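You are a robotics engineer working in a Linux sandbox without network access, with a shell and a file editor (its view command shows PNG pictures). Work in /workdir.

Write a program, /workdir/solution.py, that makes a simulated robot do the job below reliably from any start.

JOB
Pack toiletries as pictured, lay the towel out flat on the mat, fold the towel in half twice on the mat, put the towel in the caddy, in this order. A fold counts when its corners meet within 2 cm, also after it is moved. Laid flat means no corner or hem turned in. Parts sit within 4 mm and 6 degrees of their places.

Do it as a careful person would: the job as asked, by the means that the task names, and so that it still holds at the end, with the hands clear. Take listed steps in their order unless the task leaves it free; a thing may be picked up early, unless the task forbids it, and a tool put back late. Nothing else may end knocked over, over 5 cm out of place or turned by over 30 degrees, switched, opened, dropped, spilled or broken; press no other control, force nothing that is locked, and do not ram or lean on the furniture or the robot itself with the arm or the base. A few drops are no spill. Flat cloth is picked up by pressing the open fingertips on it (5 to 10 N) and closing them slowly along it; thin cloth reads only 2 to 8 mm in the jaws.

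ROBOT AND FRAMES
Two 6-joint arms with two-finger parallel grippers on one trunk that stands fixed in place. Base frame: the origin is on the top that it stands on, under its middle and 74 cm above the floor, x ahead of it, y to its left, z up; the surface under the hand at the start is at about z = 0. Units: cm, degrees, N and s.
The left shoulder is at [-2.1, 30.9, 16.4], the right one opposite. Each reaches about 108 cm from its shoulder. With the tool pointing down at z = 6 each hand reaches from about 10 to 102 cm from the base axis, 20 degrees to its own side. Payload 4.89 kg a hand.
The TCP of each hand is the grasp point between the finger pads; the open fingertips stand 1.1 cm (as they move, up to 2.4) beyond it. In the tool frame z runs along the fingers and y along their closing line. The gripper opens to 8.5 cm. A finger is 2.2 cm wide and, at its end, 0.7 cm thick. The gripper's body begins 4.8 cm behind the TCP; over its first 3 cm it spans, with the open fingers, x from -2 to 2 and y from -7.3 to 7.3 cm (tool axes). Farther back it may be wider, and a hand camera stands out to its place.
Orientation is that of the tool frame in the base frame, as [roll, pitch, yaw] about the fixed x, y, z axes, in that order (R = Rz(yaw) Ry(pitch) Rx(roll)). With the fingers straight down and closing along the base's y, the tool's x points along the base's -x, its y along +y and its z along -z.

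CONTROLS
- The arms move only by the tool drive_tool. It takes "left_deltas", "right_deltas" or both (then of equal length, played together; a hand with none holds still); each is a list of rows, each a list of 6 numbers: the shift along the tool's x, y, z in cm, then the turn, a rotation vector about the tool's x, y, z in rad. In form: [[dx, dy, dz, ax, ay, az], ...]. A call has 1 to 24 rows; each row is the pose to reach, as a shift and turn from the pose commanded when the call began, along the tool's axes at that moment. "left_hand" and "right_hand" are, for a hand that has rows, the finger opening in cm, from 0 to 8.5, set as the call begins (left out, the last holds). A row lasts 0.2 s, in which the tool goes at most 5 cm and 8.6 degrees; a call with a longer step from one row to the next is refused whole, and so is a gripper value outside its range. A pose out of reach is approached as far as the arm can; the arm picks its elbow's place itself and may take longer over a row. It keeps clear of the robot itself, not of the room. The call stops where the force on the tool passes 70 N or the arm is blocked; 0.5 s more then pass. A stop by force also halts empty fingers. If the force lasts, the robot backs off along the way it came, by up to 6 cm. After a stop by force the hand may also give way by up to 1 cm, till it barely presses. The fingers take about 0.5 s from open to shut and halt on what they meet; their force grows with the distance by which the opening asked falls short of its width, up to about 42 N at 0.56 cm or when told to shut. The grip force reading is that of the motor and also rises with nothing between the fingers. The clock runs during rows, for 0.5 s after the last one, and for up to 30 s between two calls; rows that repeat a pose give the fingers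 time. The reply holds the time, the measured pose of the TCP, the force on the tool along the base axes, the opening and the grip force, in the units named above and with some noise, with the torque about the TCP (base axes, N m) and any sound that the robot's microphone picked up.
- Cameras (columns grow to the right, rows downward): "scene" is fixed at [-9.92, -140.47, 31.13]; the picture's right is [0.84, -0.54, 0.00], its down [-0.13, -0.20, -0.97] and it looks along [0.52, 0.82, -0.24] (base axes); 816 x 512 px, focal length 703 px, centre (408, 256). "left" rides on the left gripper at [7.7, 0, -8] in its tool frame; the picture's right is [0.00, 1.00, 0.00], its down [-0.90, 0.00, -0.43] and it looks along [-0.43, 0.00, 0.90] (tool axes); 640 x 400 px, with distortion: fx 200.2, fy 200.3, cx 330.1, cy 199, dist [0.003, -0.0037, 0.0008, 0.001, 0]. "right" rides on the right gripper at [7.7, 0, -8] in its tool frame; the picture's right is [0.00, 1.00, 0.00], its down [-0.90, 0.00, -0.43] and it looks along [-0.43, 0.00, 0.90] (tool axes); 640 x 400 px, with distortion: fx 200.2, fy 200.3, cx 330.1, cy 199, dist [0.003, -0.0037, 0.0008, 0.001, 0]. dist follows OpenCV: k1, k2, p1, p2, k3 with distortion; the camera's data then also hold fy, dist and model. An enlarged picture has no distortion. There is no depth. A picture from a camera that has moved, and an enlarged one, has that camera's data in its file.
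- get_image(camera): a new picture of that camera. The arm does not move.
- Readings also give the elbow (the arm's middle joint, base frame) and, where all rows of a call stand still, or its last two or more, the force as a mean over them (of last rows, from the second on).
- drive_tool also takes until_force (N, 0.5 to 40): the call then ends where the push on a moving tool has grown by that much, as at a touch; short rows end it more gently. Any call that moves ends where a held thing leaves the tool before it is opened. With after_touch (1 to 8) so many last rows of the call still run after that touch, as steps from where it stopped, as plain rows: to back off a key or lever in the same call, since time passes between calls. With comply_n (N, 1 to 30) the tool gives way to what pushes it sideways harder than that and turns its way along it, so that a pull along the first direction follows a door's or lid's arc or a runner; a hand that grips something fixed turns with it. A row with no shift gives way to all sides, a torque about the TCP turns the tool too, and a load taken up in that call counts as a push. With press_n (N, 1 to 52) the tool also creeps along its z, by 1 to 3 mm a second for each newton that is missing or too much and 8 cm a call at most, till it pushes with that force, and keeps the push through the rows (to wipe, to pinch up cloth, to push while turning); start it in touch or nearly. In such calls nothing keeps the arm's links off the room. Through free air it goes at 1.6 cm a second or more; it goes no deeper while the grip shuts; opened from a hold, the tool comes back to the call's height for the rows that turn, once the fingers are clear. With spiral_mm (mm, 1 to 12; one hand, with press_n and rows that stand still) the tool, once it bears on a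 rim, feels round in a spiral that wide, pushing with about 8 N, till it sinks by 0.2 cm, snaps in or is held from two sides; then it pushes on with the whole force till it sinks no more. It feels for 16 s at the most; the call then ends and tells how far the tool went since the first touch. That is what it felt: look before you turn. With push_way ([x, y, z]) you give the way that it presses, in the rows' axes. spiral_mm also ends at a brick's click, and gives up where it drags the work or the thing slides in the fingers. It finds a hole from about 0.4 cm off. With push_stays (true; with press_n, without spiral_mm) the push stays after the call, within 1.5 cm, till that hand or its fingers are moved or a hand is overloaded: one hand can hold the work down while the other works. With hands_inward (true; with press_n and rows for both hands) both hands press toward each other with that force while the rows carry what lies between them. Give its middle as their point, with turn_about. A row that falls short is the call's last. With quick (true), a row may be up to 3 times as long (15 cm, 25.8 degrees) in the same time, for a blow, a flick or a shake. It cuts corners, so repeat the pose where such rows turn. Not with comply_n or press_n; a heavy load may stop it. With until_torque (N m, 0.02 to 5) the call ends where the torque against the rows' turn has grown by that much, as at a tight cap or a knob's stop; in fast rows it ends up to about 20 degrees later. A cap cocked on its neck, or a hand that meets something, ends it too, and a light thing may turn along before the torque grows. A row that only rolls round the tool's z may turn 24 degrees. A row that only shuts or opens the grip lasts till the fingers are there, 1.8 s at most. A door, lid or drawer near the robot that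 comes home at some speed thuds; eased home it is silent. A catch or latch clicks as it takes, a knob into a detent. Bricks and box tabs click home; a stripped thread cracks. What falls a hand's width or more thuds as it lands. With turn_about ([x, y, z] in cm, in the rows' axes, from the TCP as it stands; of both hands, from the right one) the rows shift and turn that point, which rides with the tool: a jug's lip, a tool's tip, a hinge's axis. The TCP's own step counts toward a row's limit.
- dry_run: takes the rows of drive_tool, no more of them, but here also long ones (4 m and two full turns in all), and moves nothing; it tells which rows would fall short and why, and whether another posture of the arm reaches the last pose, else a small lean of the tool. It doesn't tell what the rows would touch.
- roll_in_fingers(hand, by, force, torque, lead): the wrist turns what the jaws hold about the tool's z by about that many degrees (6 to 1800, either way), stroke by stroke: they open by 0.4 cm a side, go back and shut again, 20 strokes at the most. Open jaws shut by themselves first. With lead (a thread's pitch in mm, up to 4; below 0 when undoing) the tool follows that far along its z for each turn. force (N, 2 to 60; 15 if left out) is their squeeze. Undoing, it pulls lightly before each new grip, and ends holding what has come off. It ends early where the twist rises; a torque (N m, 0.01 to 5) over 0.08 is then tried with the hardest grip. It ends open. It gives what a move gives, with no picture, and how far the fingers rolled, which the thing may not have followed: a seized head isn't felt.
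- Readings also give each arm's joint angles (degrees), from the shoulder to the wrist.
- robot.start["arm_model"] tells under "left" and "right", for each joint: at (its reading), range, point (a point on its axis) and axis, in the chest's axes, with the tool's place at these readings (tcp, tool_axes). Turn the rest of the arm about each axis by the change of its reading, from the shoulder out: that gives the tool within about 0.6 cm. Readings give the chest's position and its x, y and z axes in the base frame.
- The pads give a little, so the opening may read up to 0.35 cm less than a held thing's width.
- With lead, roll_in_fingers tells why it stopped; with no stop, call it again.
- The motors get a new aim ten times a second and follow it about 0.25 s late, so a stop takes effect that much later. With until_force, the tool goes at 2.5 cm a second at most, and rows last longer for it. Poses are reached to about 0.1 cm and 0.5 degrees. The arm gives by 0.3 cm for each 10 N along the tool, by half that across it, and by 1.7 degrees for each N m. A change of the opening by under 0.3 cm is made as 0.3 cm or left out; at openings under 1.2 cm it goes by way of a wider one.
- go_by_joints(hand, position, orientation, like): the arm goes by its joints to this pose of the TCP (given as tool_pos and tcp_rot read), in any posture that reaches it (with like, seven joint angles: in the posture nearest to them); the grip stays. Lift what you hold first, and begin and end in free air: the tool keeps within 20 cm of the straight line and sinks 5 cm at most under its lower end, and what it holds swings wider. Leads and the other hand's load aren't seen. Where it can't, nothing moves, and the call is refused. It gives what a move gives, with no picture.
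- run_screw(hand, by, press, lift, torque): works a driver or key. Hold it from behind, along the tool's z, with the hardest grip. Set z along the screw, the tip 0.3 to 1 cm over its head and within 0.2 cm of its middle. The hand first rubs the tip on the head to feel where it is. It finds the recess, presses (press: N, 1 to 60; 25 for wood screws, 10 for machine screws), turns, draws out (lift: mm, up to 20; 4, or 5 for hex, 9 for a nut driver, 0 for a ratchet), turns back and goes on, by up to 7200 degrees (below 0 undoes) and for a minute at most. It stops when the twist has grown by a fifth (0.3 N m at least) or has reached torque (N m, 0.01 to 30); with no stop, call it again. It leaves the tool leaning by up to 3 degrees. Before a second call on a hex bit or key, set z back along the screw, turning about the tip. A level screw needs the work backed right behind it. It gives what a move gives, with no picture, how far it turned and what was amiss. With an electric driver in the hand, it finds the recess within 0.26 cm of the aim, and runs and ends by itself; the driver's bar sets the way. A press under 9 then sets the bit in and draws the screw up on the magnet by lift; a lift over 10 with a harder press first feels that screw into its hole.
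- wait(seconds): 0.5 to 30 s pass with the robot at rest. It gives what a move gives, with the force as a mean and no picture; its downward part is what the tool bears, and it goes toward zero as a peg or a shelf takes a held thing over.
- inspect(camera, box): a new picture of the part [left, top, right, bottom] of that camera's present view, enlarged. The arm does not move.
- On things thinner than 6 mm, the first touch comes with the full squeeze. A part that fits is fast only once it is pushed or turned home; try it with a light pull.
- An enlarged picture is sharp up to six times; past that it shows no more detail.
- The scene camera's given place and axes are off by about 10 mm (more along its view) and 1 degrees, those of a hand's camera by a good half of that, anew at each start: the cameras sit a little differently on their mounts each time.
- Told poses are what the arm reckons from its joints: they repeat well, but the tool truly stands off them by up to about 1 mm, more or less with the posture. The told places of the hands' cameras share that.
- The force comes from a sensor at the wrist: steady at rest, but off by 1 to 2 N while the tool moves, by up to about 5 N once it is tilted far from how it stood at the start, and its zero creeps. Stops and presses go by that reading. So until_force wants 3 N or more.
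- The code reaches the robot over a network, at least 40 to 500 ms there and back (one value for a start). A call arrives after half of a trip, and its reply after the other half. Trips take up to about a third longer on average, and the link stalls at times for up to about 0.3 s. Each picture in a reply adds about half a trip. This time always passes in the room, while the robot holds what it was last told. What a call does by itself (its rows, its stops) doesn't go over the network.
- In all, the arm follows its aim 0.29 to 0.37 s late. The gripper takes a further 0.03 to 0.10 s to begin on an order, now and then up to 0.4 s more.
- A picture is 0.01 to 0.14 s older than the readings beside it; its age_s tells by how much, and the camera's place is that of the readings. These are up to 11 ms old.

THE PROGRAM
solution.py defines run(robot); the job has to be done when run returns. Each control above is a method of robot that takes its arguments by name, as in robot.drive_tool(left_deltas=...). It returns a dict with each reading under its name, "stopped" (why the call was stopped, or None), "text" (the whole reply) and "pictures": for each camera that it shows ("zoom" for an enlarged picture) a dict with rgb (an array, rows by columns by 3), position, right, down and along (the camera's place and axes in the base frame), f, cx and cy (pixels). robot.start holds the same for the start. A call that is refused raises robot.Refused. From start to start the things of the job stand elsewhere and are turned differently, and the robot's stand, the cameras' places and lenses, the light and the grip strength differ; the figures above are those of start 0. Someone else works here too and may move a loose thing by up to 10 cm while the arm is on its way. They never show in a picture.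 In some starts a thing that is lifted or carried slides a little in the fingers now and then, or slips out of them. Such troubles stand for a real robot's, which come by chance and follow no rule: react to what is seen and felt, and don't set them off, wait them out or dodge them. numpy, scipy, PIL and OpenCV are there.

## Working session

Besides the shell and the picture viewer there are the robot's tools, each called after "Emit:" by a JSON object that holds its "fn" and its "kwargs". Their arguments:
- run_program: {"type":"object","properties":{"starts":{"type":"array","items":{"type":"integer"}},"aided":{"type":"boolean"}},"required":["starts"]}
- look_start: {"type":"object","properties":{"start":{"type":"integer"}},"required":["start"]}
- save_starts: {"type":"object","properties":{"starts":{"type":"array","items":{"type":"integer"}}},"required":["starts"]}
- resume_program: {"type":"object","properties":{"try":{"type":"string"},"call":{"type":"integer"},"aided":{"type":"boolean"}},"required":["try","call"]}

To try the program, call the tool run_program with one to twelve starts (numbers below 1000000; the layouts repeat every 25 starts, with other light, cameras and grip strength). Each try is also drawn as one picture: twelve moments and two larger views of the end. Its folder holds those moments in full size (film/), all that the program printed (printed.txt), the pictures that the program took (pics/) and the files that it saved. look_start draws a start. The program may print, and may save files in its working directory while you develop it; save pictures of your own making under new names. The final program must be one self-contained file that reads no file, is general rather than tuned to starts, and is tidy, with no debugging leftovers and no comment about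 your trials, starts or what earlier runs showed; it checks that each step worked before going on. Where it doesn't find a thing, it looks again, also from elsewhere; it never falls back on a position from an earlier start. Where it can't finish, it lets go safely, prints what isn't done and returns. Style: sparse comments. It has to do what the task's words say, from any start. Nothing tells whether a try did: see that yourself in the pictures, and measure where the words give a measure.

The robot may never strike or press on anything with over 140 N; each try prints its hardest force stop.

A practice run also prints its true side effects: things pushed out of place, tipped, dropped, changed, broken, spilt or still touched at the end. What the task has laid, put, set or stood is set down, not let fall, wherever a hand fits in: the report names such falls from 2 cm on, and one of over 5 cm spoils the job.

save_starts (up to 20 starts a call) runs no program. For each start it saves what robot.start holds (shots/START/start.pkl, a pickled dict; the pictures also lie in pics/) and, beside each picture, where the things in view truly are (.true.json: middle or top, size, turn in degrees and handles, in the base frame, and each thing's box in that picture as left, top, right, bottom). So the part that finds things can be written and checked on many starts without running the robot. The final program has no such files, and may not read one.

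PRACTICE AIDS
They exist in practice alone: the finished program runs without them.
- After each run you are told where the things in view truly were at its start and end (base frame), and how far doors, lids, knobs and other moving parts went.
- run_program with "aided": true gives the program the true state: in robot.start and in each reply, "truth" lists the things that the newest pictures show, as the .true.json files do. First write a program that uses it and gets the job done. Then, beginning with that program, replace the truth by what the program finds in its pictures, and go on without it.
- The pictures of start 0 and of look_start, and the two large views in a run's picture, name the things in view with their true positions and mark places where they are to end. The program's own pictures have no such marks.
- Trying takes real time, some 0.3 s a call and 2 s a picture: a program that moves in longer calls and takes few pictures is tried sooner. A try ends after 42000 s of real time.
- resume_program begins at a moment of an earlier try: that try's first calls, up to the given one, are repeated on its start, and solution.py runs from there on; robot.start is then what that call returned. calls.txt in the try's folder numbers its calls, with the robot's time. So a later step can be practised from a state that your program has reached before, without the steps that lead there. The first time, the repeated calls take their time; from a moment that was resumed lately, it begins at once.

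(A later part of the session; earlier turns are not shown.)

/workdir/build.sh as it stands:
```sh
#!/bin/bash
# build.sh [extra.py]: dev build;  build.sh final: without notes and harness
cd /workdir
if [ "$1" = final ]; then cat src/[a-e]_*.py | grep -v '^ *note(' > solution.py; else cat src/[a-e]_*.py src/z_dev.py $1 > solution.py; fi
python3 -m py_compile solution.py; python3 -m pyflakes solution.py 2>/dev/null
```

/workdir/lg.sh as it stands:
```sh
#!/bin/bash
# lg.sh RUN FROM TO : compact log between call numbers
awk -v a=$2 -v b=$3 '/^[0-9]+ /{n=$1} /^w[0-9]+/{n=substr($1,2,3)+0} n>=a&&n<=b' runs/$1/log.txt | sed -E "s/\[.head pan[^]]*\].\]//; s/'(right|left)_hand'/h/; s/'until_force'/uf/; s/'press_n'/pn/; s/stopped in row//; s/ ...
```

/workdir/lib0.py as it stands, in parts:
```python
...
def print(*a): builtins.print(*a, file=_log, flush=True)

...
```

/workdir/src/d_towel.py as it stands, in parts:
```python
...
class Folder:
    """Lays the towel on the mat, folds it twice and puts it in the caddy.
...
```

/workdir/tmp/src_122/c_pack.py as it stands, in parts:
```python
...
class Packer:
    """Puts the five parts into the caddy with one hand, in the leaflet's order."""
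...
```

View /workdir/runs/123_start520/film.png

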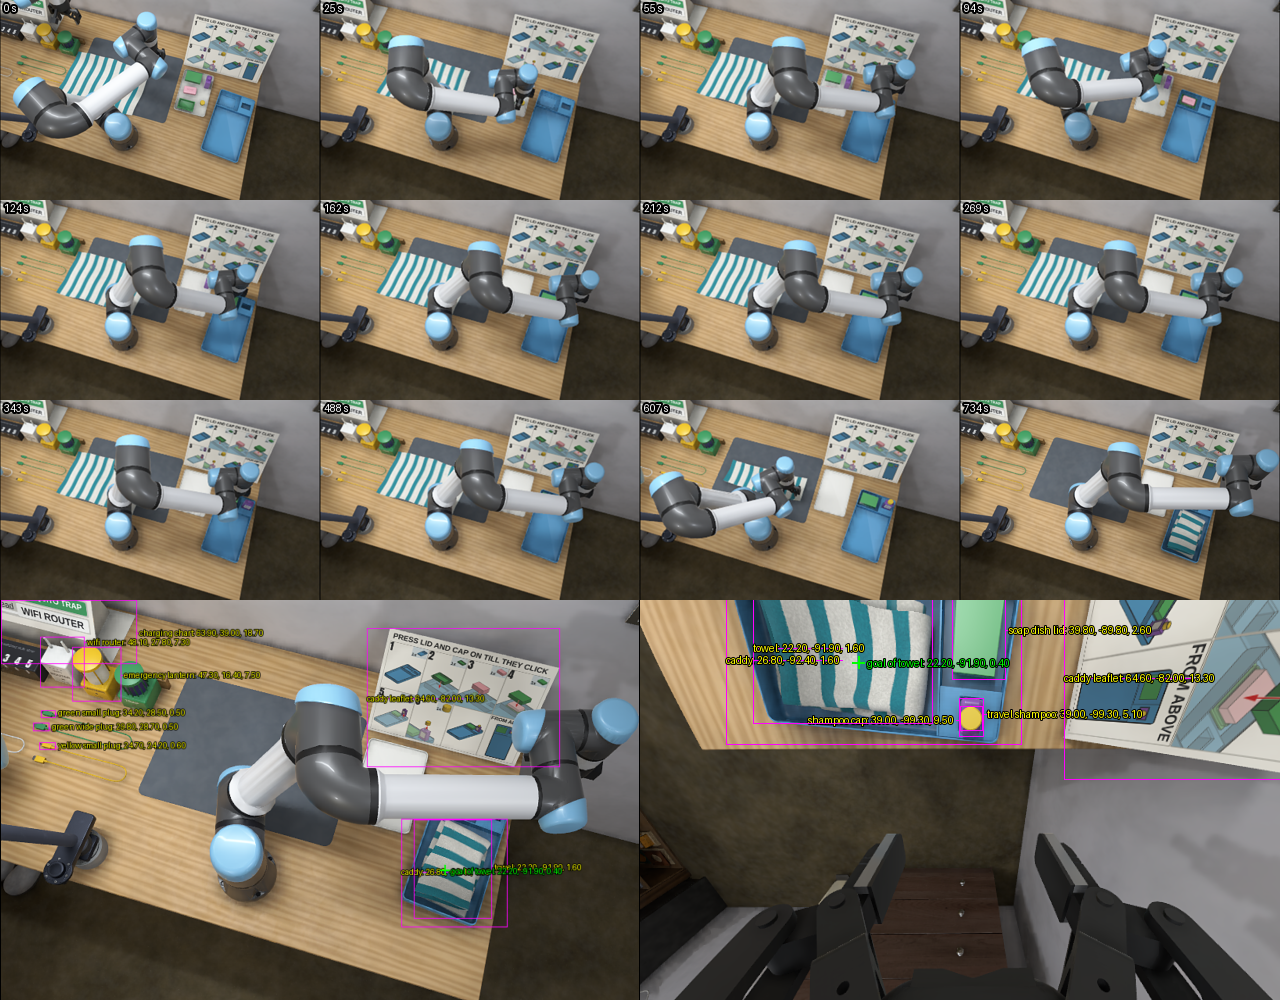

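```bash
cd /workdir && sed -n 70,240p runs/123_start520/calls.txt | cut -c1-130 | sed 's/the force on the tool changed by as much as was asked.*/touch/' | awk '{printf "%s | ", $0} NR%4==0 {print ""}'; ls runs/123_start520/pics | grep -v json | tr '\n' ' '; cat tmp/last.py
```

```text
70 133.2 s drive_tool | 71 133.3 s inspect | 72 135.5 s drive_tool | 73 135.6 s inspect | 
74 137.6 s drive_tool | 75 137.7 s inspect | 76 141.9 s drive_tool | 77 143.4 s drive_tool | 
78 143.5 s inspect | 79 146.3 s drive_tool | 80 148.3 s drive_tool | 81 152.9 s drive_tool | 
82 152.9 s inspect | 83 155.8 s drive_tool | 84 158.5 s drive_tool | 85 160.5 s drive_tool | 
86 162.5 s drive_tool | 87 164.2 s drive_tool | 88 165.9 s drive_tool | 89 166.0 s inspect | 
90 168.9 s drive_tool | 91 168.9 s inspect | 92 170.9 s drive_tool | 93 171.0 s inspect | 
94 172.9 s drive_tool | 95 177.3 s drive_tool | 96 177.4 s inspect | 97 179.5 s drive_tool | 
98 181.6 s drive_tool | 99 185.3 s drive_tool | 100 185.4 s inspect | 101 189.0 s drive_tool | 
102 191.2 s drive_tool | 103 193.1 s drive_tool | 104 193.2 s inspect | 105 195.2 s drive_tool | 
106 195.3 s inspect | 107 212.3 s drive_tool | 108 212.3 s inspect | 109 214.6 s drive_tool | 
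110 217.5 s drive_tool | 111 219.6 s drive_tool | 112 220.8 s drive_tool | 113 222.9 s drive_tool | 
114 225.3 s drive_tool | 115 225.3 s inspect | 116 227.6 s drive_tool | 117 227.7 s inspect | 
118 229.7 s drive_tool | 119 229.7 s inspect | 120 231.9 s drive_tool | 121 236.4 s drive_tool | 
122 236.4 s inspect | 123 238.5 s drive_tool | 124 239.9 s drive_tool | 125 241.8 s drive_tool | 
126 241.9 s inspect | 127 245.3 s drive_tool | 128 247.4 s drive_tool | 129 249.4 s drive_tool | 
130 249.4 s inspect | 131 251.4 s drive_tool | 132 251.5 s inspect | 133 268.5 s drive_tool | 
134 268.6 s inspect | 135 270.8 s drive_tool | 136 273.8 s drive_tool | 137 276.0 s drive_tool | 
138 277.1 s drive_tool | 139 279.3 s drive_tool | 140 281.6 s drive_tool | 141 281.7 s inspect | 
142 283.9 s drive_tool | 143 284.1 s inspect | 144 286.1 s drive_tool | 145 286.2 s inspect | 
146 288.3 s drive_tool | 147 292.8 s drive_tool | 148 292.8 s inspect | 149 295.0 s drive_tool | 
150 296.3 s drive_tool | 151 298.3 s drive_tool | 152 298.3 s inspect | 153 301.8 s drive_tool | 
154 303.9 s drive_tool | 155 305.9 s drive_tool | 156 305.9 s inspect | 157 307.9 s drive_tool | 
158 308.0 s inspect | 159 325.0 s drive_tool | 160 325.1 s inspect | 161 327.3 s drive_tool | 
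162 330.3 s drive_tool | 163 332.5 s drive_tool | 164 333.7 s drive_tool | 165 335.8 s drive_tool | 
166 338.2 s drive_tool | 167 338.3 s inspect | 168 340.5 s drive_tool | 169 340.6 s inspect | 
170 342.6 s drive_tool | 171 342.7 s inspect | 172 344.9 s drive_tool | 173 349.3 s drive_tool | 
174 349.3 s inspect | 175 351.5 s drive_tool | 176 352.8 s drive_tool | 177 354.8 s drive_tool | 
178 354.8 s inspect | 179 358.3 s drive_tool | 180 360.4 s drive_tool | 181 362.3 s drive_tool | 
182 362.4 s inspect | 183 364.4 s drive_tool | 184 364.5 s inspect | 185 381.5 s drive_tool | 
186 381.6 s inspect | 187 383.8 s drive_tool | 188 386.8 s drive_tool | 189 389.0 s drive_tool | 
190 390.1 s drive_tool | 191 392.3 s drive_tool | 192 394.6 s drive_tool | 193 394.7 s inspect | 
194 396.9 s drive_tool | 195 397.0 s inspect | 196 399.1 s drive_tool | 197 399.2 s inspect | 
198 401.4 s drive_tool | 199 405.8 s drive_tool | 200 405.8 s inspect | 201 408.0 s drive_tool | 
202 409.4 s drive_tool | 203 411.3 s drive_tool | 204 411.4 s inspect | 205 415.1 s drive_tool | 
206 417.1 s drive_tool | 207 419.1 s drive_tool | 208 419.1 s inspect | 209 421.2 s drive_tool | 
210 421.2 s inspect | 211 438.3 s drive_tool | 212 438.3 s inspect | 213 440.6 s drive_tool | 
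214 443.5 s drive_tool | 215 445.7 s drive_tool | 216 446.8 s drive_tool | 217 449.0 s drive_tool | 
218 451.3 s drive_tool | 219 451.4 s inspect | 220 453.7 s drive_tool | 221 453.7 s inspect | 
222 455.8 s drive_tool | 223 455.8 s inspect | 224 458.0 s drive_tool | 225 462.4 s drive_tool | 
226 462.5 s inspect | 227 464.7 s drive_tool | 228 466.0 s drive_tool | 229 467.9 s drive_tool | 
230 468.0 s inspect | 231 471.5 s drive_tool | 232 473.7 s drive_tool | 233 475.6 s drive_tool | 
234 475.7 s inspect | 235 477.7 s drive_tool | 236 477.8 s inspect | 237 483.8 s drive_tool | 
238 485.1 s drive_tool | 239 486.4 s drive_tool | 240 487.6 s drive_tool | 000_left.png 000_right.png 000_scene.png 005_zoom.png 008_zoom.png 012_zoom.png 014_zoom.png 017_zoom.png 019_zoom.png 023_zoom.png 028_zoom.png 037_zoom.png 039_zoom.png 041_zoom.png 045_zoom.png 051_zoom.png 060_zoom.png 062_zoom.png 065_zoom.png 069_zoom.png 075_zoom.png 090_zoom.png 092_zoom.png 094_zoom.png 098_zoom.png 103_zoom.png 111_zoom.png 113_zoom.png 115_zoom.png 119_zoom.png 124_zoom.png 128_zoom.png 131_zoom.png 134_zoom.png 142_zoom.png 144_zoom.png 146_zoom.png 149_zoom.png 154_zoom.png 158_zoom.png 161_zoom.png 164_zoom.png 171_zoom.png 174_zoom.png 176_zoom.png 179_zoom.png 183_zoom.png 188_zoom.png 190_zoom.png 193_zoom.png 200_zoom.png 202_zoom.png 205_zoom.png 208_zoom.png 212_zoom.png 217_zoom.png 219_zoom.png 222_zoom.png 229_zoom.png 231_zoom.png 233_zoom.png 237_zoom.png 241_zoom.png 245_zoom.png 247_zoom.png 250_zoom.png 257_zoom.png 259_zoom.png 261_zoom.png 265_zoom.png 269_zoom.png 273_zoom.png 275_zoom.png 287_zoom.png 289_zoom.png 292_zoom.png 295_zoom.png 297_zoom.png 300_zoom.png 302_zoom.png 314_zoom.png 318_zoom.png 319_zoom.png 326_zoom.png 327_zoom.png 337_zoom.png 339_zoom.png 345_zoom.png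 347_zoom.png 357_zoom.png 360_zoom.png 371_zoom.png 379_zoom.png 386_zoom.png 394_zoom.png 396_zoom.png 398_zoom.png import sys,glob,cv2,numpy as np
run=sys.argv[1]; k=int(sys.argv[2]) if len(sys.argv)>2 else -3
ims=[]
for d in sorted(glob.glob(f'runs/{run}_start*')):
    f=sorted(glob.glob(d+'/pics/*_zoom.png'))[k]
    im=cv2.imread(f); h,w=im.shape[:2]
    im=im[int(h*.0):int(h*.62),int(w*.28):int(w*.75)]
    im=cv2.resize(im,(440,int(440*im.shape[0]/im.shape[1])))
    cv2.putText(im,d.split('start')[1],(5,20),0,.7,(0,0,255),2); ims.append(im)
while len(ims)%4: ims.append(ims[0]*0)
cv2.imwrite('tmp/m.jpg',np.vstack([np.hstack(ims[i:i+4]) for i in range(0,len(ims),4)]))
```

```bash
cd /workdir && cat > tmp/po.py <<'EOF'
Folder.run = lambda self: None
Packer.check = lambda self: None
EOF
./build.sh tmp/po.py; echo
```

```text
(no output)
```

Emit:
{"fn": "run_program", "kwargs": {"starts": [520,508,519], "aided": true}}

```text
start 520: the program ran to its end; ended at 272 s after 143 calls; force stops 0; side effects: none; picture: runs/124_start520/film.png
truly, at the start (base frame, cm): caddy middle [26.9, -92.2, 1.6], turned -95.0 degrees; soap dish middle [31.5, -68.5, 1.3], turned -90.0 degrees; pink soap middle [40.0, -68.5, 1.6], turned -85.0 degrees; travel shampoo middle [46.0, -76.6, 5.1], turned 0.0 degrees; soap dish lid middle [48.3, -68.5, 1.5], turned -90.0 degrees; shampoo cap middle [35.0, -76.6, 1.3], turned 90.0 degrees; towel middle [32.4, -21.6, 0.4], its own corners [[18.9, 1.6, 0.6], [17.9, -42.5, 0.4], [45.4, -44.2, 0.4], [46.3, -0.2, 0.3]], 100% lying open; mat top [38.5, -33.0, 0.2], turned -90.0 degrees; caddy top [22.2, -91.8, 0.4], turned -95.0 degrees; mosquito trap middle [47.0, 4.5, 6.8], turned -90.0 degrees; emergency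 lantern middle [47.3, 16.4, 7.5], turned -90.0 degrees; white toiletry tray middle [40.0, -71.0, 0.6], turned -90.0 degrees; green lead middle [32.0, 13.8, 0.2]; wifi router middle [48.1, 27.8, 7.3], turned -90.0 degrees; yellow lead middle [22.5, 10.3, 0.2]
truly, at the end (base frame, cm): caddy middle [26.7, -92.3, 1.6], turned -96.0 degrees; soap dish middle [39.7, -89.8, 1.3], turned -96.0 degrees; travel shampoo middle [38.8, -99.3, 5.1], turned -96.0 degrees; soap dish lid middle [39.7, -89.8, 2.6], turned -96.0 degrees; shampoo cap middle [38.8, -99.3, 9.5], turned 74.0 degrees; towel middle [32.4, -21.6, 0.4], its own corners [[18.9, 1.6, 0.6], [17.9, -42.5, 0.4], [45.4, -44.2, 0.4], [46.3, -0.2, 0.3]], 100% lying open; mat top [38.5, -33.0, 0.2], turned -90.0 degrees; caddy top [22.1, -91.9, 0.4], turned -96.0 degrees; battery pack middle [47.1, 61.2, 6.9], turned -90.0 degrees; caddy leaflet middle [64.6, -82.0, 13.3], turned -90.0 degrees; charging chart middle [63.9, 39.0, 18.7], turned -90.0 degrees; white toiletry tray middle [40.0, -71.0, 0.6], turned -90.0 degrees

start 508: the program ran to its end; ended at 482 s after 223 calls; force stops 0; side effects: none; picture: runs/124_start508/film.png
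truly, at the start (base frame, cm): caddy middle [31.1, -61.9, 1.6], turned -94.0 degrees; soap dish middle [31.5, -38.5, 1.3], turned -90.0 degrees; pink soap middle [40.0, -38.5, 1.6], turned -85.0 degrees; travel shampoo middle [46.0, -46.6, 5.1], turned 0.0 degrees; soap dish lid middle [48.3, -38.5, 1.5], turned -90.0 degrees; shampoo cap middle [35.0, -46.6, 1.3], turned 90.0 degrees; towel middle [37.8, 10.8, 0.5], its own corners [[23.0, 33.2, 1.0], [25.0, -10.7, 0.4], [52.3, -10.6, 0.4], [48.9, 29.9, 1.5]], 99% lying open; mat top [38.5, -3.0, 0.2], turned -90.0 degrees; caddy top [26.4, -61.5, 0.4], turned -94.0 degrees
truly, at the end (base frame, cm): caddy middle [24.9, -61.7, 1.6], turned -93.0 degrees; soap dish middle [27.2, -59.5, 1.3], turned -93.0 degrees; pink soap middle [40.0, -38.5, 1.6], turned -85.0 degrees; travel shampoo middle [46.0, -46.6, 5.1], turned 0.0 degrees; soap dish lid middle [48.3, -38.5, 1.5], turned -90.0 degrees; shampoo cap middle [35.0, -46.6, 1.3], turned 90.0 degrees; towel middle [37.8, 10.8, 0.5], its own corners [[23.0, 33.2, 1.0], [25.0, -10.7, 0.4], [52.3, -10.6, 0.4], [48.9, 29.9, 1.5]], 99% lying open; mat top [38.5, -3.0, 0.2], turned -90.0 degrees; caddy top [20.2, -61.5, 0.4], turned -93.0 degrees; white toiletry tray middle [40.0, -41.0, 0.6], turned -90.0 degrees; emergency lantern middle [47.3, 46.4, 7.5], turned -90.0 degrees; wifi router middle [48.1, 57.8, 7.3], turned -90.0 degrees; charging chart middle [63.8, 69.0, 18.7], turned -90.0 degrees; green small plug middle [34.2, 58.5, 0.5], turned 0.0 degrees; green wide plug middle [29.8, 58.7, 0.5], turned 0.0 degrees; yellow small plug middle [24.7, 54.2, 0.6], turned 0.0 degrees
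Not done: packing the toiletries; laying out, folding and stowing the towel (the soap dish would not go into its place).

start 519: the program ran to its end; ended at 249 s after 130 calls; force stops 0; side effects: none; picture: runs/124_start519/film.png
truly, at the start (base frame, cm): caddy middle [36.5, -37.1, 1.6], turned -92.0 degrees; soap dish middle [22.2, -14.2, 1.3], turned -87.0 degrees; pink soap middle [30.7, -13.8, 1.6], turned -82.0 degrees; travel shampoo middle [37.1, -21.6, 5.1], turned 3.0 degrees; soap dish lid middle [39.0, -13.4, 1.5], turned -87.0 degrees; shampoo cap middle [26.1, -22.1, 1.3], turned 93.0 degrees; towel middle [37.0, 34.7, 0.5], its own corners [[17.9, 53.5, 0.3], [27.9, 11.3, 0.4], [54.9, 16.2, 0.4], [44.6, 54.8, 2.0]], 100% lying open; mat top [38.5, 22.0, 0.2], turned -90.0 degrees; caddy top [31.8, -36.9, 0.4], turned -92.0 degrees; caddy leaflet middle [64.6, -27.0, 13.3], turned -90.0 degrees; white toiletry tray middle [30.8, -16.3, 0.6], turned -87.0 degrees
truly, at the end (base frame, cm): caddy middle [36.6, -37.1, 1.6], turned -93.0 degrees; soap dish middle [49.5, -33.8, 1.3], turned -93.0 degrees; pink soap middle [49.4, -33.9, 2.0], turned -92.0 degrees; travel shampoo middle [49.1, -43.4, 5.1], turned -93.0 degrees; soap dish lid middle [49.5, -33.8, 2.6], turned -93.0 degrees; shampoo cap middle [49.1, -43.4, 9.5], turned 91.0 degrees; towel middle [37.0, 34.7, 0.5], its own corners [[17.9, 53.5, 0.3], [27.9, 11.3, 0.4], [54.9, 16.2, 0.4], [44.6, 54.8, 2.0]], 100% lying open; mat top [38.5, 22.0, 0.2], turned -90.0 degrees; caddy top [31.9, -36.9, 0.4], turned -93.0 degrees; caddy leaflet middle [64.6, -27.0, 13.3], turned -90.0 degrees; mosquito trap middle [47.0, 59.5, 6.8], turned -90.0 degrees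; emergency lantern middle [47.3, 71.4, 7.5], turned -90.0 degrees; green lead middle [32.0, 68.8, 0.2]; yellow lead middle [22.5, 65.3, 0.2]
```

```bash
cd /workdir && ./lg.sh 124_start508 8 80 170
```

```text
8 find_caddy r t=20.8 p=[40.04,-51.4,22.04] r=[179.7,-0.2,19.9] F=[-0.4,0.0,0.6] o=8.5 g=0.1 
w009_find_caddy_r
10 find_caddy r t=25.0 p=[42.83,-61.25,14.48] r=[-179.7,-0.1,90.1] F=[0.4,0.7,1.1] o=8.5 g=0.0 
w011_find_caddy_r
 # calibrated 0.22 [ 30.9 -61.86 0. 175.53]
 # hollow soap dish 0.42
 # hollow soap dish 9.24
 # hollow dish lid 0.39
 # hollow dish lid 6.22
 # hollow soap dish 8.34
 # hollow soap dish 0.40
 # hollow dish lid 7.51
 # hollow dish lid 0.41
12 look_down_on r t=28.6 p=[31.36,-44.1,14.49] r=[90.1] F=[0.4,-0.1,-0.2] o=8.5 g=0.1 
w013_look_down_on_r
14 look_down_on r t=31.3 p=[38.37,-37.26,14.49] r=[89.5] F=[0.1,0.2,-0.3] o=8.5 g=0.0 
w015_look_down_on_r
 # upright soap dish [ 31.35 -38.54 0.42 89.75] 0.25
 # hollow soap dish 6.49
 # hollow soap dish 6.49
16 pick r t=34.0 p=[31.39,-38.57,14.47] r=[-178.9,0.1,90.1] F=[0.6,0.1,0.2] o=6.79 g=0.0 {h: 6.8} 
17 pick r t=38.8 p=[31.39,-38.56,5.5] r=[-178.8,0.1,89.6] F=[0.0,0.4,-0.2] o=6.79 g=0.1 {uf: 8} 
w018_pick_r
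 # close [ 31.34 -38.57 0.43 89.73] [[0.38 1. ] [0.21 0.98] [0.25 0.99]]
19 grip r t=41.2 p=[31.39,-38.57,3.59] r=[-178.8,0.1,89.6] F=[0.1,0.1,0.7] o=6.79 g=0.1 {uf: 6} 
20 grip r t=43.4 p=[31.4,-38.56,3.61] r=[-178.4,0.3,89.7] F=[-0.1,0.3,0.6] o=5.21 g=21.6 {h: 4.5} 
 = soap dish [31.4,-38.5,1.3] -90.0 0
21 carry r t=48.5 p=[33.86,-60.09,7.75] r=[-178.8,0.5,85.6] F=[0.1,0.7,0.0] o=5.21 g=22.0 
 = soap dish [33.9,-60.1,5.4] -94.0 0
w022_place_r
 # slid [0. 0. 0.] [ 30.88 -61.85 0. -4.46]
23 place r t=50.8 p=[38.53,-59.6,7.82] r=[-178.3,0.2,85.6] F=[0.3,0.1,0.3] o=4.51 g=0.0 STOP row 5 (right hand): the held thing left the tool; the commanded pose is now t
 = soap dish [36.1,-59.8,1.3] -94.0 0
 # SETBACK place:expect(arm.move(at_height(arm.pose,goal[2,3] + a
24 rise r t=52.7 p=[38.54,-59.63,14.49] r=[-178.5,0.1,85.6] F=[0.1,0.5,-0.2] o=4.51 g=0.1 
25 look_down_on r t=54.6 p=[43.85,-64.64,14.46] r=[-179.9,-0.2,89.8] F=[-0.4,0.3,-0.3] o=4.51 g=0.1 
w026_look_down_on_r
 # seated soap dish [0. 0. 0.] [0. 0. 0.] 0.00 5.00 [ 30.91 -61.85 0. -4.55]
 # hollow soap dish 4.11
27 look_down_on r t=57.3 p=[33.79,-65.84,14.56] r=[179.8,0.2,90.3] F=[0.7,0.6,-0.4] o=4.51 g=0.0 
w028_look_down_on_r
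29 look_down_on r t=60.2 p=[42.93,-58.53,14.48] r=[-179.7,0.0,89.8] F=[0.1,-0.1,0.2] o=4.51 g=0.1 
w030_look_down_on_r
 # upright soap dish [ 35.92 -59.83 0.45 86.14] 1.01
 # other [ 35.93 -59.83 0.45 -93.89] 0.40 1.00
 # hollow soap dish 7.17
31 pick r t=63.4 p=[36.01,-59.88,14.45] r=[86.3] F=[0.2,0.2,0.2] o=6.79 g=0.1 {h: 6.8} 
32 pick r t=68.1 p=[35.9,-59.8,5.55] r=[179.8,0.2,86.3] F=[-0.2,0.4,0.5] o=6.79 g=0.0 {uf: 8} 
w033_pick_r
 # close [ 35.9 -59.86 0.4 86.18] [[0.59 0.96] [1.58 0.9 ] [0.42 0.96]]
34 grip r t=70.6 p=[35.89,-59.91,3.53] r=[-179.9,-0.2,85.8] F=[0.3,0.9,0.5] o=6.79 g=0.1 {uf: 6} 
35 grip r t=76.7 p=[35.91,-59.93,3.62] r=[-179.7,-0.1,85.9] F=[1.6,0.0,2.3] o=5.81 g=36.9 {h: 4.5} 
 = caddy [30.6,-61.9,1.6] -94.0 0
 = soap dish [35.7,-59.8,1.3] -94.0 1
36 grip r t=78.1 p=[35.88,-59.9,3.53] r=[-179.7,-0.1,85.9] F=[-0.4,-0.1,0.4] o=7.77 g=0.0 {h: 7.7} 
 = soap dish [35.7,-59.8,1.3] -94.0 0
 # SETBACK grip:raise Setback
37 rise r t=80.4 p=[35.88,-59.87,14.54] r=[-179.7,-0.1,85.9] F=[-0.2,0.2,0.0] o=7.77 g=0.0 
38 look_down_on r t=82.5 p=[43.9,-64.76,14.53] r=[89.9] F=[-0.5,0.6,0.5] o=7.77 g=0.1 
w039_look_down_on_r
 # seated soap dish [0. 0. 0.] [0. 0. 0.] 0.00 5.00 [ 30.44 -61.84 0. -4.43]
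 # hollow soap dish 4.15
40 look_down_on r t=85.2 p=[35.92,-65.55,14.39] r=[90.4] F=[0.0,0.5,0.3] o=7.77 g=0.0 
w041_look_down_on_r
42 look_down_on r t=87.9 p=[42.44,-58.51,14.55] r=[89.9] F=[-0.2,0.6,0.1] o=7.77 g=0.1 
w043_look_down_on_r
 # upright soap dish [ 35.48 -59.85 0.38 85.71] 1.25
 # other [ 35.53 -59.85 0.65 -93.69] 17.94 1.19
 # hollow soap dish 6.21
44 pick r t=91.2 p=[35.53,-59.79,14.5] r=[-179.9,0.3,85.8] F=[0.4,1.4,-0.1] o=6.83 g=0.2 {h: 6.8} 
45 pick r t=95.9 p=[35.48,-59.87,5.49] r=[179.7,-0.1,85.8] F=[-0.1,0.0,0.3] o=6.83 g=0.2 {uf: 8} 
w046_pick_r
 # close [ 35.48 -59.88 0.39 85.66] [[0.98 0.96] [1.56 0.88] [0.28 0.97]]
47 grip r t=98.4 p=[35.39,-59.91,3.54] r=[-179.8,0.2,85.3] F=[0.3,0.5,0.8] o=6.83 g=0.0 {uf: 6} 
48 grip r t=104.5 p=[35.45,-59.94,3.63] r=[-179.4,-0.1,85.6] F=[-0.7,0.4,3.6] o=5.84 g=36.8 {h: 4.5} 
 = caddy [30.1,-61.8,1.6] -94.0 0
 = soap dish [35.2,-59.8,1.3] -94.0 1
49 grip r t=105.9 p=[35.43,-59.94,3.52] r=[-179.7,0.3,85.6] F=[0.0,0.1,-0.1] o=7.77 g=0.2 {h: 7.7} 
 = soap dish [35.2,-59.8,1.3] -94.0 0
 # SETBACK grip:raise Setback
50 rise r t=108.2 p=[35.45,-59.93,14.52] r=[-179.7,0.3,85.6] F=[-0.5,0.9,-0.1] o=7.77 g=0.2 
51 look_down_on r t=110.3 p=[43.44,-64.77,14.42] r=[179.9,-0.2,89.6] F=[-0.8,0.5,0.0] o=7.77 g=0.0 
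w052_look_down_on_r
 # seated soap dish [0. 0. 0.] [0. 0. 0.] 0.00 5.00 [ 29.95 -61.82 0. -4.35]
 # hollow soap dish 3.98
53 look_down_on r t=113.0 p=[35.46,-65.58,14.52] r=[90.2] F=[0.0,0.0,0.0] o=7.77 g=0.0 
w054_look_down_on_r
55 look_down_on r t=115.7 p=[41.97,-58.52,14.48] r=[90.2] F=[-0.5,0.4,0.5] o=7.77 g=0.1 
w056_look_down_on_r
 # upright soap dish [ 34.99 -59.86 0.38 85.53] 1.37
 # other [ 35.03 -59.85 0.64 85.98] 17.21 1.23
 # hollow soap dish 7.17
57 pick r t=119.0 p=[35.02,-59.81,14.5] r=[85.3] F=[0.5,0.2,0.1] o=6.83 g=0.0 {h: 6.8} 
58 pick r t=123.7 p=[35.07,-59.87,5.5] r=[179.8,-0.2,85.4] F=[-0.2,0.8,0.6] o=6.83 g=0.1 {uf: 8} 
w059_pick_r
 # close [ 34.99 -59.87 0.39 85.82] [[1.15 0.96] [1.57 0.89] [0.24 0.97]]
60 grip r t=126.2 p=[34.92,-59.83,3.51] r=[85.9] F=[0.4,0.5,0.3] o=6.83 g=0.1 {uf: 6} 
61 grip r t=132.3 p=[34.93,-59.83,3.58] r=[-179.5,0.0,86.0] F=[1.1,-0.1,1.0] o=5.81 g=37.0 {h: 4.5} 
 = caddy [29.6,-61.8,1.6] -94.0 0
 = soap dish [34.6,-59.8,1.3] -94.0 0
62 grip r t=133.6 p=[34.92,-59.83,3.57] r=[-180.0,-0.3,86.0] F=[-0.1,0.1,-0.1] o=7.77 g=0.0 {h: 7.7} 
 # SETBACK grip:raise Setback
63 rise r t=136.0 p=[34.94,-59.78,14.47] r=[-179.9,-0.3,86.0] F=[0.4,0.5,0.2] o=7.77 g=0.1 
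64 look_down_on r t=138.1 p=[42.98,-64.6,14.49] r=[-179.9,0.2,90.1] F=[0.3,0.7,0.0] o=7.77 g=0.1 
w065_look_down_on_r
 # seated soap dish [0. 0. 0.] [0. 0. 0.] 0.00 5.00 [ 29.45 -61.79 0. -4.18]
 # hollow soap dish 4.12
66 look_down_on r t=140.8 p=[34.99,-65.56,14.47] r=[-179.9,0.2,90.1] F=[0.6,0.5,-0.4] o=7.77 g=0.0 
w067_look_down_on_r
68 look_down_on r t=143.5 p=[41.49,-58.57,14.58] r=[89.6] F=[0.0,-0.3,-0.4] o=7.77 g=0.1 
w069_look_down_on_r
 # upright soap dish [ 34.48 -59.84 0.37 85.85] 1.23
 # other [ 34.48 -59.84 0.55 85.98] 16.35 1.14
 # hollow soap dish 5.98
70 pick r t=146.7 p=[34.51,-59.81,14.48] r=[-179.7,-0.2,86.0] F=[-0.1,0.2,0.4] o=6.83 g=0.0 {h: 6.8} 
71 pick r t=151.5 p=[34.46,-59.87,5.43] r=[-179.9,0.2,86.0] F=[0.3,0.3,0.6] o=6.83 g=0.0 {uf: 8} 
w072_pick_r
 # close [ 34.46 -59.87 0.4 85.96] [[1.04 0.96] [1.64 0.88] [0.38 0.97]]
73 grip r t=153.9 p=[34.44,-59.88,3.61] r=[179.6,-0.1,86.0] F=[0.3,0.1,0.8] o=6.83 g=0.1 {uf: 6} 
74 grip r t=160.0 p=[34.47,-59.92,3.69] r=[86.1] F=[1.6,-0.1,3.7] o=5.81 g=36.6 {h: 4.5} 
 = caddy [29.2,-61.8,1.6] -94.0 0
 = soap dish [34.2,-59.8,1.3] -94.0 1
75 grip r t=161.3 p=[34.49,-59.9,3.59] r=[85.6] F=[0.3,0.5,0.1] o=7.77 g=0.0 {h: 7.7} 
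 = soap dish [34.2,-59.8,1.3] -94.0 0
 # SETBACK grip:raise Setback
76 rise r t=163.7 p=[34.48,-59.85,14.52] r=[85.6] F=[0.7,0.1,0.3] o=7.77 g=0.1 
77 look_down_on r t=165.8 p=[42.42,-64.61,14.45] r=[179.8,0.2,90.1] F=[-0.1,0.0,0.2] o=7.77 g=0.0 
w078_look_down_on_r
 # seated soap dish [0. 0. 0.] [0. 0. 0.] 0.00 5.00 [ 29.04 -61.79 0. -4.14]
 # hollow soap dish 4.24
79 look_down_on r t=168.7 p=[34.4,-65.55,14.52] r=[90.2] F=[0.1,0.4,0.1] o=7.77 g=0.0 
w080_look_down_on_r
```

```bash
cd /workdir && ./lg.sh 124_start520 80 143 170 | grep -v "look_down_on"
```

```text
w080_pick_r
 # close [ 46.02 -76.61 0.33 -0.38] [[1.06 0.94] [0.34 0.96] [0.23 0.96]]
81 grip r t=148.9 p=[46.09,-76.59,8.77] r=[179.6] F=[0.2,-0.4,0.6] o=4.44 g=0.1 {uf: 6} 
82 grip r t=150.9 p=[46.09,-76.61,8.81] r=[179.9,-0.3,179.6] F=[-0.5,-0.6,2.7] o=2.8 g=33.9 {h: 2.1} 
83 carry r t=155.5 p=[29.64,-90.5,12.97] r=[84.3] F=[0.5,0.3,-0.3] o=2.8 g=33.2 
 = travel shampoo [29.7,-90.5,9.2] -96.0 0
w084_place_r
 # slid [0. 0. 0.] [ 26.79 -92.22 0. -5.86]
85 place r t=158.4 p=[38.84,-99.34,13.04] r=[179.7,-0.7,84.3] F=[0.3,-0.1,-0.1] o=2.8 g=33.7 
 = travel shampoo [38.9,-99.3,9.3] -96.0 0
86 place r t=162.5 p=[38.81,-99.23,8.81] r=[-179.9,-0.4,83.8] F=[0.3,-0.5,1.6] o=2.8 g=34.3 {uf: 5} STOP row 16 (right hand): touch 
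 = caddy [26.8,-92.3,1.6] -96.0 0
 = soap dish [39.7,-89.8,1.3] -96.0 0
 = pink soap [39.7,-89.8,2.0] -96.0 0
 = travel shampoo [38.8,-99.2,5.1] -96.0 0
 = soap dish lid [39.7,-89.8,2.6] -96.0 0
87 place r t=164.6 p=[38.81,-99.24,8.8] r=[-179.9,-0.3,83.8] F=[-1.1,2.5,11.7] o=2.8 g=33.8 {pn: 12} 
 = soap dish [39.8,-89.8,1.3] -96.0 0
 = soap dish lid [39.8,-89.8,2.6] -96.0 0
 # press [-0.01 0.05 -0.08]
88 place r t=166.6 p=[38.82,-99.25,8.8] r=[-179.9,-0.4,83.8] F=[-0.1,-0.6,1.1] o=3.6 g=0.0 {h: 3.6} 
89 rise r t=168.1 p=[38.85,-99.28,13.73] r=[-179.9,-0.4,83.8] F=[0.4,-0.3,0.2] o=3.6 g=0.1 
 # seated shampoo [0. 0.07 0. ] [ 0. 0. -0.46] 0.99 0.20 [ 26.82 -92.16 0. -6.14]
 # upright shampoo cap [ 35.05 -76.49 0.54 -176.26] 0.57
 # hollow shampoo cap 0.31
96 pick r t=177.0 p=[35.03,-76.47,14.49] r=[179.9,0.4,90.2] F=[-0.2,-0.2,0.6] o=4.2 g=0.1 {h: 4.2} 
97 pick r t=181.4 p=[35.04,-76.45,5.9] r=[-179.9,-0.2,89.8] F=[0.0,-0.1,1.0] o=4.2 g=0.0 {uf: 8} 
w098_pick_r
 # close [ 35. -76.48 0.38 -174.51] [[0.76 0.89] [0.65 0.85] [0.35 0.91]]
99 grip r t=183.6 p=[35.05,-76.51,3.06] r=[-179.9,-0.2,90.3] F=[-0.7,-0.1,0.7] o=4.2 g=0.1 {uf: 6} 
100 grip r t=185.7 p=[35.05,-76.51,3.06] r=[-179.9,-0.2,90.3] F=[-0.5,-0.2,0.9] o=2.59 g=26.9 {h: 1.9} 
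101 carry r t=189.4 p=[29.59,-90.45,7.28] r=[83.7] F=[0.3,-0.8,0.2] o=2.59 g=27.1 
 = shampoo cap [29.6,-90.5,5.5] 83.0 0
w102_place_r
 # slid [0. 0. 0.] [ 26.62 -92.2 0. -6.12]
103 place r t=193.1 p=[38.73,-99.3,13.69] r=[-179.9,-0.2,83.8] F=[-0.1,0.2,0.5] o=2.59 g=27.7 
 = shampoo cap [38.7,-99.4,12.0] 84.0 0
104 place r t=195.2 p=[38.63,-99.33,12.32] r=[180.0,-0.2,83.8] F=[0.5,-0.7,1.5] o=2.59 g=27.5 {uf: 5} STOP row 8 (right hand): touch 
 = shampoo cap [38.6,-99.4,10.6] 84.0 0
105 place r t=197.2 p=[38.66,-99.37,12.31] r=[83.8] F=[0.1,1.1,12.8] o=2.59 g=27.6 {pn: 12} 
 = soap dish [39.8,-89.8,1.2] -96.0 0
 = travel shampoo [38.8,-99.2,5.0] -96.0 0
 = shampoo cap [38.6,-99.5,10.6] 84.0 1
 # press [ 0.02 -0.08 0.83]
w106_place_r
107 place r t=199.3 p=[38.65,-99.35,12.31] r=[83.8] F=[0.2,-0.9,13.0] o=2.59 g=27.1 {pn: 12} 
 = shampoo cap [38.6,-99.4,10.6] 84.0 1
 # press [ 0.01 -0.06 0.83]
w108_place_r
109 place r t=216.4 p=[38.41,-99.37,12.32] r=[84.0] F=[2.2,-1.5,8.9] o=2.59 g=27.6 {pn: 12,'spiral_mm': 3} ['the right tool went since the first touch: [-0.23,-0.01,0.0]'
 = caddy [26.7,-92.3,1.6] -96.0 0
 = soap dish [39.7,-89.8,1.3] -96.0 0
 = travel shampoo [38.7,-99.2,5.1] -96.0 0
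 = soap dish lid [39.7,-89.8,2.6] -96.0 0
 = shampoo cap [38.4,-99.5,10.6] 84.0 3
 # press [-0.23 -0.08 0.84]
w110_place_r
111 rise r t=218.7 p=[38.35,-99.26,14.46] r=[-179.7,-0.3,84.1] F=[-0.3,-0.2,0.3] o=2.59 g=27.0 
 = travel shampoo [38.8,-99.2,5.1] -96.0 0
 = shampoo cap [38.3,-99.3,12.8] 84.0 3
112 place r t=221.6 p=[29.68,-90.46,5.23] r=[83.6] F=[0.5,-0.3,0.8] o=2.59 g=27.6 
 = shampoo cap [29.6,-90.6,3.5] 83.0 3
 # SETBACK place:raise Setback
113 put_down r t=223.8 p=[29.69,-90.48,3.01] r=[179.9,-0.2,83.6] F=[0.1,-0.9,0.9] o=2.59 g=27.4 {uf: 4} STOP row 8 (right hand): touch 
 = shampoo cap [29.7,-90.6,1.3] 83.0 0
114 put_down r t=225.0 p=[29.67,-90.51,3.11] r=[179.9,-0.2,83.6] F=[0.0,-0.8,0.4] o=4.2 g=0.0 {h: 4.2} 
115 rise r t=227.1 p=[29.65,-90.4,14.49] r=[179.9,-0.2,83.6] F=[-0.9,0.0,0.0] o=4.2 g=0.1 
 # seated shampoo cap [0. 0. 0.] [0. 0. 0.] 0.00 5.00 [ 26.79 -92.14 0. -6.14]
 # upright shampoo cap [ 29.66 -90.53 0.42 94.94] 1.48
 # other [ 29.49 -90.76 0.35 -4.21] 12.64 1.37
 # hollow shampoo cap 0.43
122 pick r t=236.2 p=[29.63,-90.53,14.49] r=[89.7] F=[0.8,0.4,0.5] o=4.2 g=0.0 {h: 4.2} 
123 pick r t=240.6 p=[29.72,-90.58,5.77] r=[90.0] F=[-0.1,0.2,0.8] o=4.2 g=0.0 {uf: 8} 
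w124_pick_r
 # close [ 29.63 -90.53 0.36 93.32] [[0.48 0.89] [1.96 0.72] [1.27 0.81]]
125 grip r t=242.8 p=[29.6,-90.54,3.06] r=[90.0] F=[-0.1,-0.2,0.7] o=4.2 g=0.1 {uf: 6} 
126 grip r t=244.2 p=[29.6,-90.54,3.07] r=[90.0] F=[-0.5,-0.5,0.8] o=2.55 g=27.1 {h: 1.9} 
 = shampoo cap [29.6,-90.6,1.3] 83.0 0
127 carry r t=246.1 p=[29.66,-90.42,7.26] r=[83.8] F=[-0.3,-0.2,0.1] o=2.55 g=27.0 
 = shampoo cap [29.7,-90.5,5.5] 77.0 0
w128_place_r
 # slid [0. 0. 0.] [ 26.64 -92.19 0. -6.12]
129 place r t=249.8 p=[38.74,-99.22,13.75] r=[-180.0,0.2,83.8] F=[-0.4,-0.1,0.7] o=2.55 g=26.9 
 = shampoo cap [38.7,-99.2,12.0] 77.0 0
130 place r t=252.0 p=[38.7,-99.21,12.31] r=[-180.0,0.2,83.8] F=[-0.3,-0.6,0.9] o=2.55 g=27.4 {uf: 5} STOP row 8 (right hand): touch 
 = shampoo cap [38.7,-99.2,10.5] 77.0 0
131 place r t=253.9 p=[38.73,-99.27,11.39] r=[179.9,0.5,83.8] F=[0.3,1.4,10.6] o=2.55 g=27.2 {pn: 12} 
 = travel shampoo [38.8,-99.3,5.0] -96.0 0
 = shampoo cap [38.7,-99.3,9.6] 76.0 2
 # press [ 0.08 -0.02 -0.12]
132 place r t=255.9 p=[38.74,-99.26,11.44] r=[180.0,0.5,83.8] F=[0.3,-0.2,1.0] o=3.39 g=0.0 {h: 3.4} 
 = travel shampoo [38.8,-99.3,5.1] -96.0 0
 = shampoo cap [38.7,-99.3,9.7] 74.0 0
133 rise r t=257.2 p=[38.67,-99.27,14.65] r=[179.9,0.5,83.8] F=[-0.2,-0.5,-0.2] o=3.39 g=0.0 
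134 press_home r t=258.4 p=[38.67,-99.28,14.64] r=[83.8] F=[-0.4,-1.2,0.1] o=0.0 g=28.3 {h: 0.0} 
135 press_home r t=259.9 p=[38.64,-99.23,14.58] r=[179.7,0.2,84.1] F=[-0.7,-0.7,0.1] o=0.0 g=28.2 
136 press_home r t=262.1 p=[38.66,-99.22,12.9] r=[179.7,0.2,84.1] F=[0.0,-0.3,2.4] o=0.0 g=25.0 {uf: 5} STOP row 8 (right hand): touch 
 # top [0.01 0.03 0.12]
137 press_home r t=263.6 p=[38.67,-99.3,12.87] r=[179.6,0.3,84.2] F=[-1.0,2.7,19.4] o=0.0 g=24.7 {pn: 20} 
 = soap dish [39.7,-89.8,1.2] -96.0 0
 = travel shampoo [38.8,-99.3,5.0] -96.0 0
 = shampoo cap [38.8,-99.3,9.6] 74.0 0
 # push [ 0.02 -0.05 0.09]
138 press_home r t=265.2 p=[38.71,-99.33,12.75] r=[179.9,0.3,84.2] F=[-0.4,4.9,33.5] o=0.0 g=24.8 {pn: 35} ['heard: snap']
 = shampoo cap [38.8,-99.4,9.5] 74.0 0
 # push [ 0.06 -0.08 -0.03]
139 rise r t=266.7 p=[38.69,-99.26,15.2] r=[84.2] F=[-0.4,-0.3,-0.2] o=0.0 g=28.3 
 = soap dish [39.7,-89.8,1.3] -96.0 0
 = travel shampoo [38.8,-99.3,5.1] -96.0 0
 = shampoo cap [38.8,-99.3,9.5] 74.0 0
 # seated shampoo cap [-0.02 0.03 0. ] [ 0. 0. -0.46] 0.93 0.21 [ 26.83 -92.15 0. -6.13]
 # STAGE packed
142 rise r t=271.0 p=[38.57,-104.93,28.01] r=[89.8] F=[-1.3,-0.9,0.6] o=0.0 g=28.2 
143 rise l t=272.2 p=[35.92,54.97,40.86] r=[179.8,0.3,179.9] F=[-0.5,-0.3,-1.0] o=8.5 g=0.1 
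```

```bash
cd /workdir && cat > tmp/capst.py <<'EOF'
import glob,re,numpy as np,collections
def nums(s): return [float(v) for v in re.findall(r'-?\d+\.?\d*(?:e-?\d+)?',s)]
def seat(c,xy=(12.7,-5.74)):
    a=np.radians(c[3]); return np.array(c[:2])+np.array([[np.cos(a),-np.sin(a)],[np.sin(a),np.cos(a)]])@xy
rows=[]; sp=collections.Counter()
for f in sorted(glob.glob('runs/*/log.txt')):
    run=int(f.split('/')[1].split('_')[0])
    if run<85: continue
    L=open(f).read().split('\n'); part=None; bottle=cap=None; prev=None
    for i,l in enumerate(L):
        if '# upright' in l: part=l.split('upright ')[1].split(' [')[0]
        if '# seated' in l or '# calibrated' in l: prev=nums(l[l.rindex('['):])
        if '= travel shampoo' in l: bottle=nums(l)
        if 'spiral_mm' in l:
            pr=[x for x in L[i:i+10] if '# press' in x]
            sp[part, bool(pr) and nums(pr[0])[2]<0.3]+=1
        if '# slid ' in l and part=='shampoo cap' and l.count('[')==2:
            now=nums(l[l.rindex('['):])
            k=[j for j in range(i+1,min(i+30,len(L))) if re.match(r'\d+ place',L[j])]
            if len(k)<3 or 'until_force' not in L[k[1]] : continue
            p=nums(L[k[0]].split('p=')[1].split(']')[0]); c=[x for x in L[k[0]:k[1]] if '= shampoo cap' in x]
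            if not c or bottle is None: continue
            c=nums(c[0]); pr=[nums(x) for x in L[k[2]:k[2]+8] if '# press' in x]
            if not pr: continue
            p2=nums(L[k[2]].split('p=')[1].split(']')[0])
            goal=np.array(p2[:2])-pr[0][:2]
            e=goal+(np.array(c[:2])-p[:2])-bottle[:2]
            p1=nums(L[k[1]].split('p=')[1].split(']')[0])
            rows.append([run,int(f.split('start')[1].split('/')[0]),*e,*(e+seat(prev)-seat(now)),*(np.array(p1[:2])-goal),pr[0][2]])
R=np.array(rows); np.set_printoptions(precision=2,suppress=True,linewidth=200)
print(sp,len(R)); ok=np.abs(R[:,4:6]).max(1)<0.6
print('now  mean',R[ok,2:4].mean(0),'sd',R[ok,2:4].std(0)); print('prev mean',R[ok,4:6].mean(0),'sd',R[ok,4:6].std(0)); print('track',R[:,6:8].mean(0),R[:,6:8].std(0))
print(R[R[:,8]>0.4]); print(R[(R[:,8]<0.4)&(np.hypot(*(R[:,2:4]+R[:,6:8]).T)>0.17)])
EOF
python3 tmp/capst.py
```

```text
Counter({('shampoo cap', True): 1, ('shampoo cap', False): 1}) 57
now  mean [-0.05  0.01] sd [0.08 0.07]
prev mean [-0.01 -0.01] sd [0.06 0.07]
track [ 0.02 -0.01] [0.02 0.04]
[[100.    59.    -0.06   0.09  -0.03   0.04   0.04  -0.02   0.72]
 [106.   312.    -0.04   0.01  -0.08  -0.11   0.02   0.01   0.55]
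 [121.   323.    -0.19  -0.03  -0.09   0.    -0.01  -0.07   0.89]
 [124.   520.    -0.19  -0.19   0.01  -0.15  -0.01  -0.04   0.83]]
[[106.   307.     0.21  -0.09   0.04  -0.12  -0.02   0.04  -0.16]
 [107.   313.    -0.16   0.08  -0.     0.05  -0.01  -0.07  -0.13]]
```

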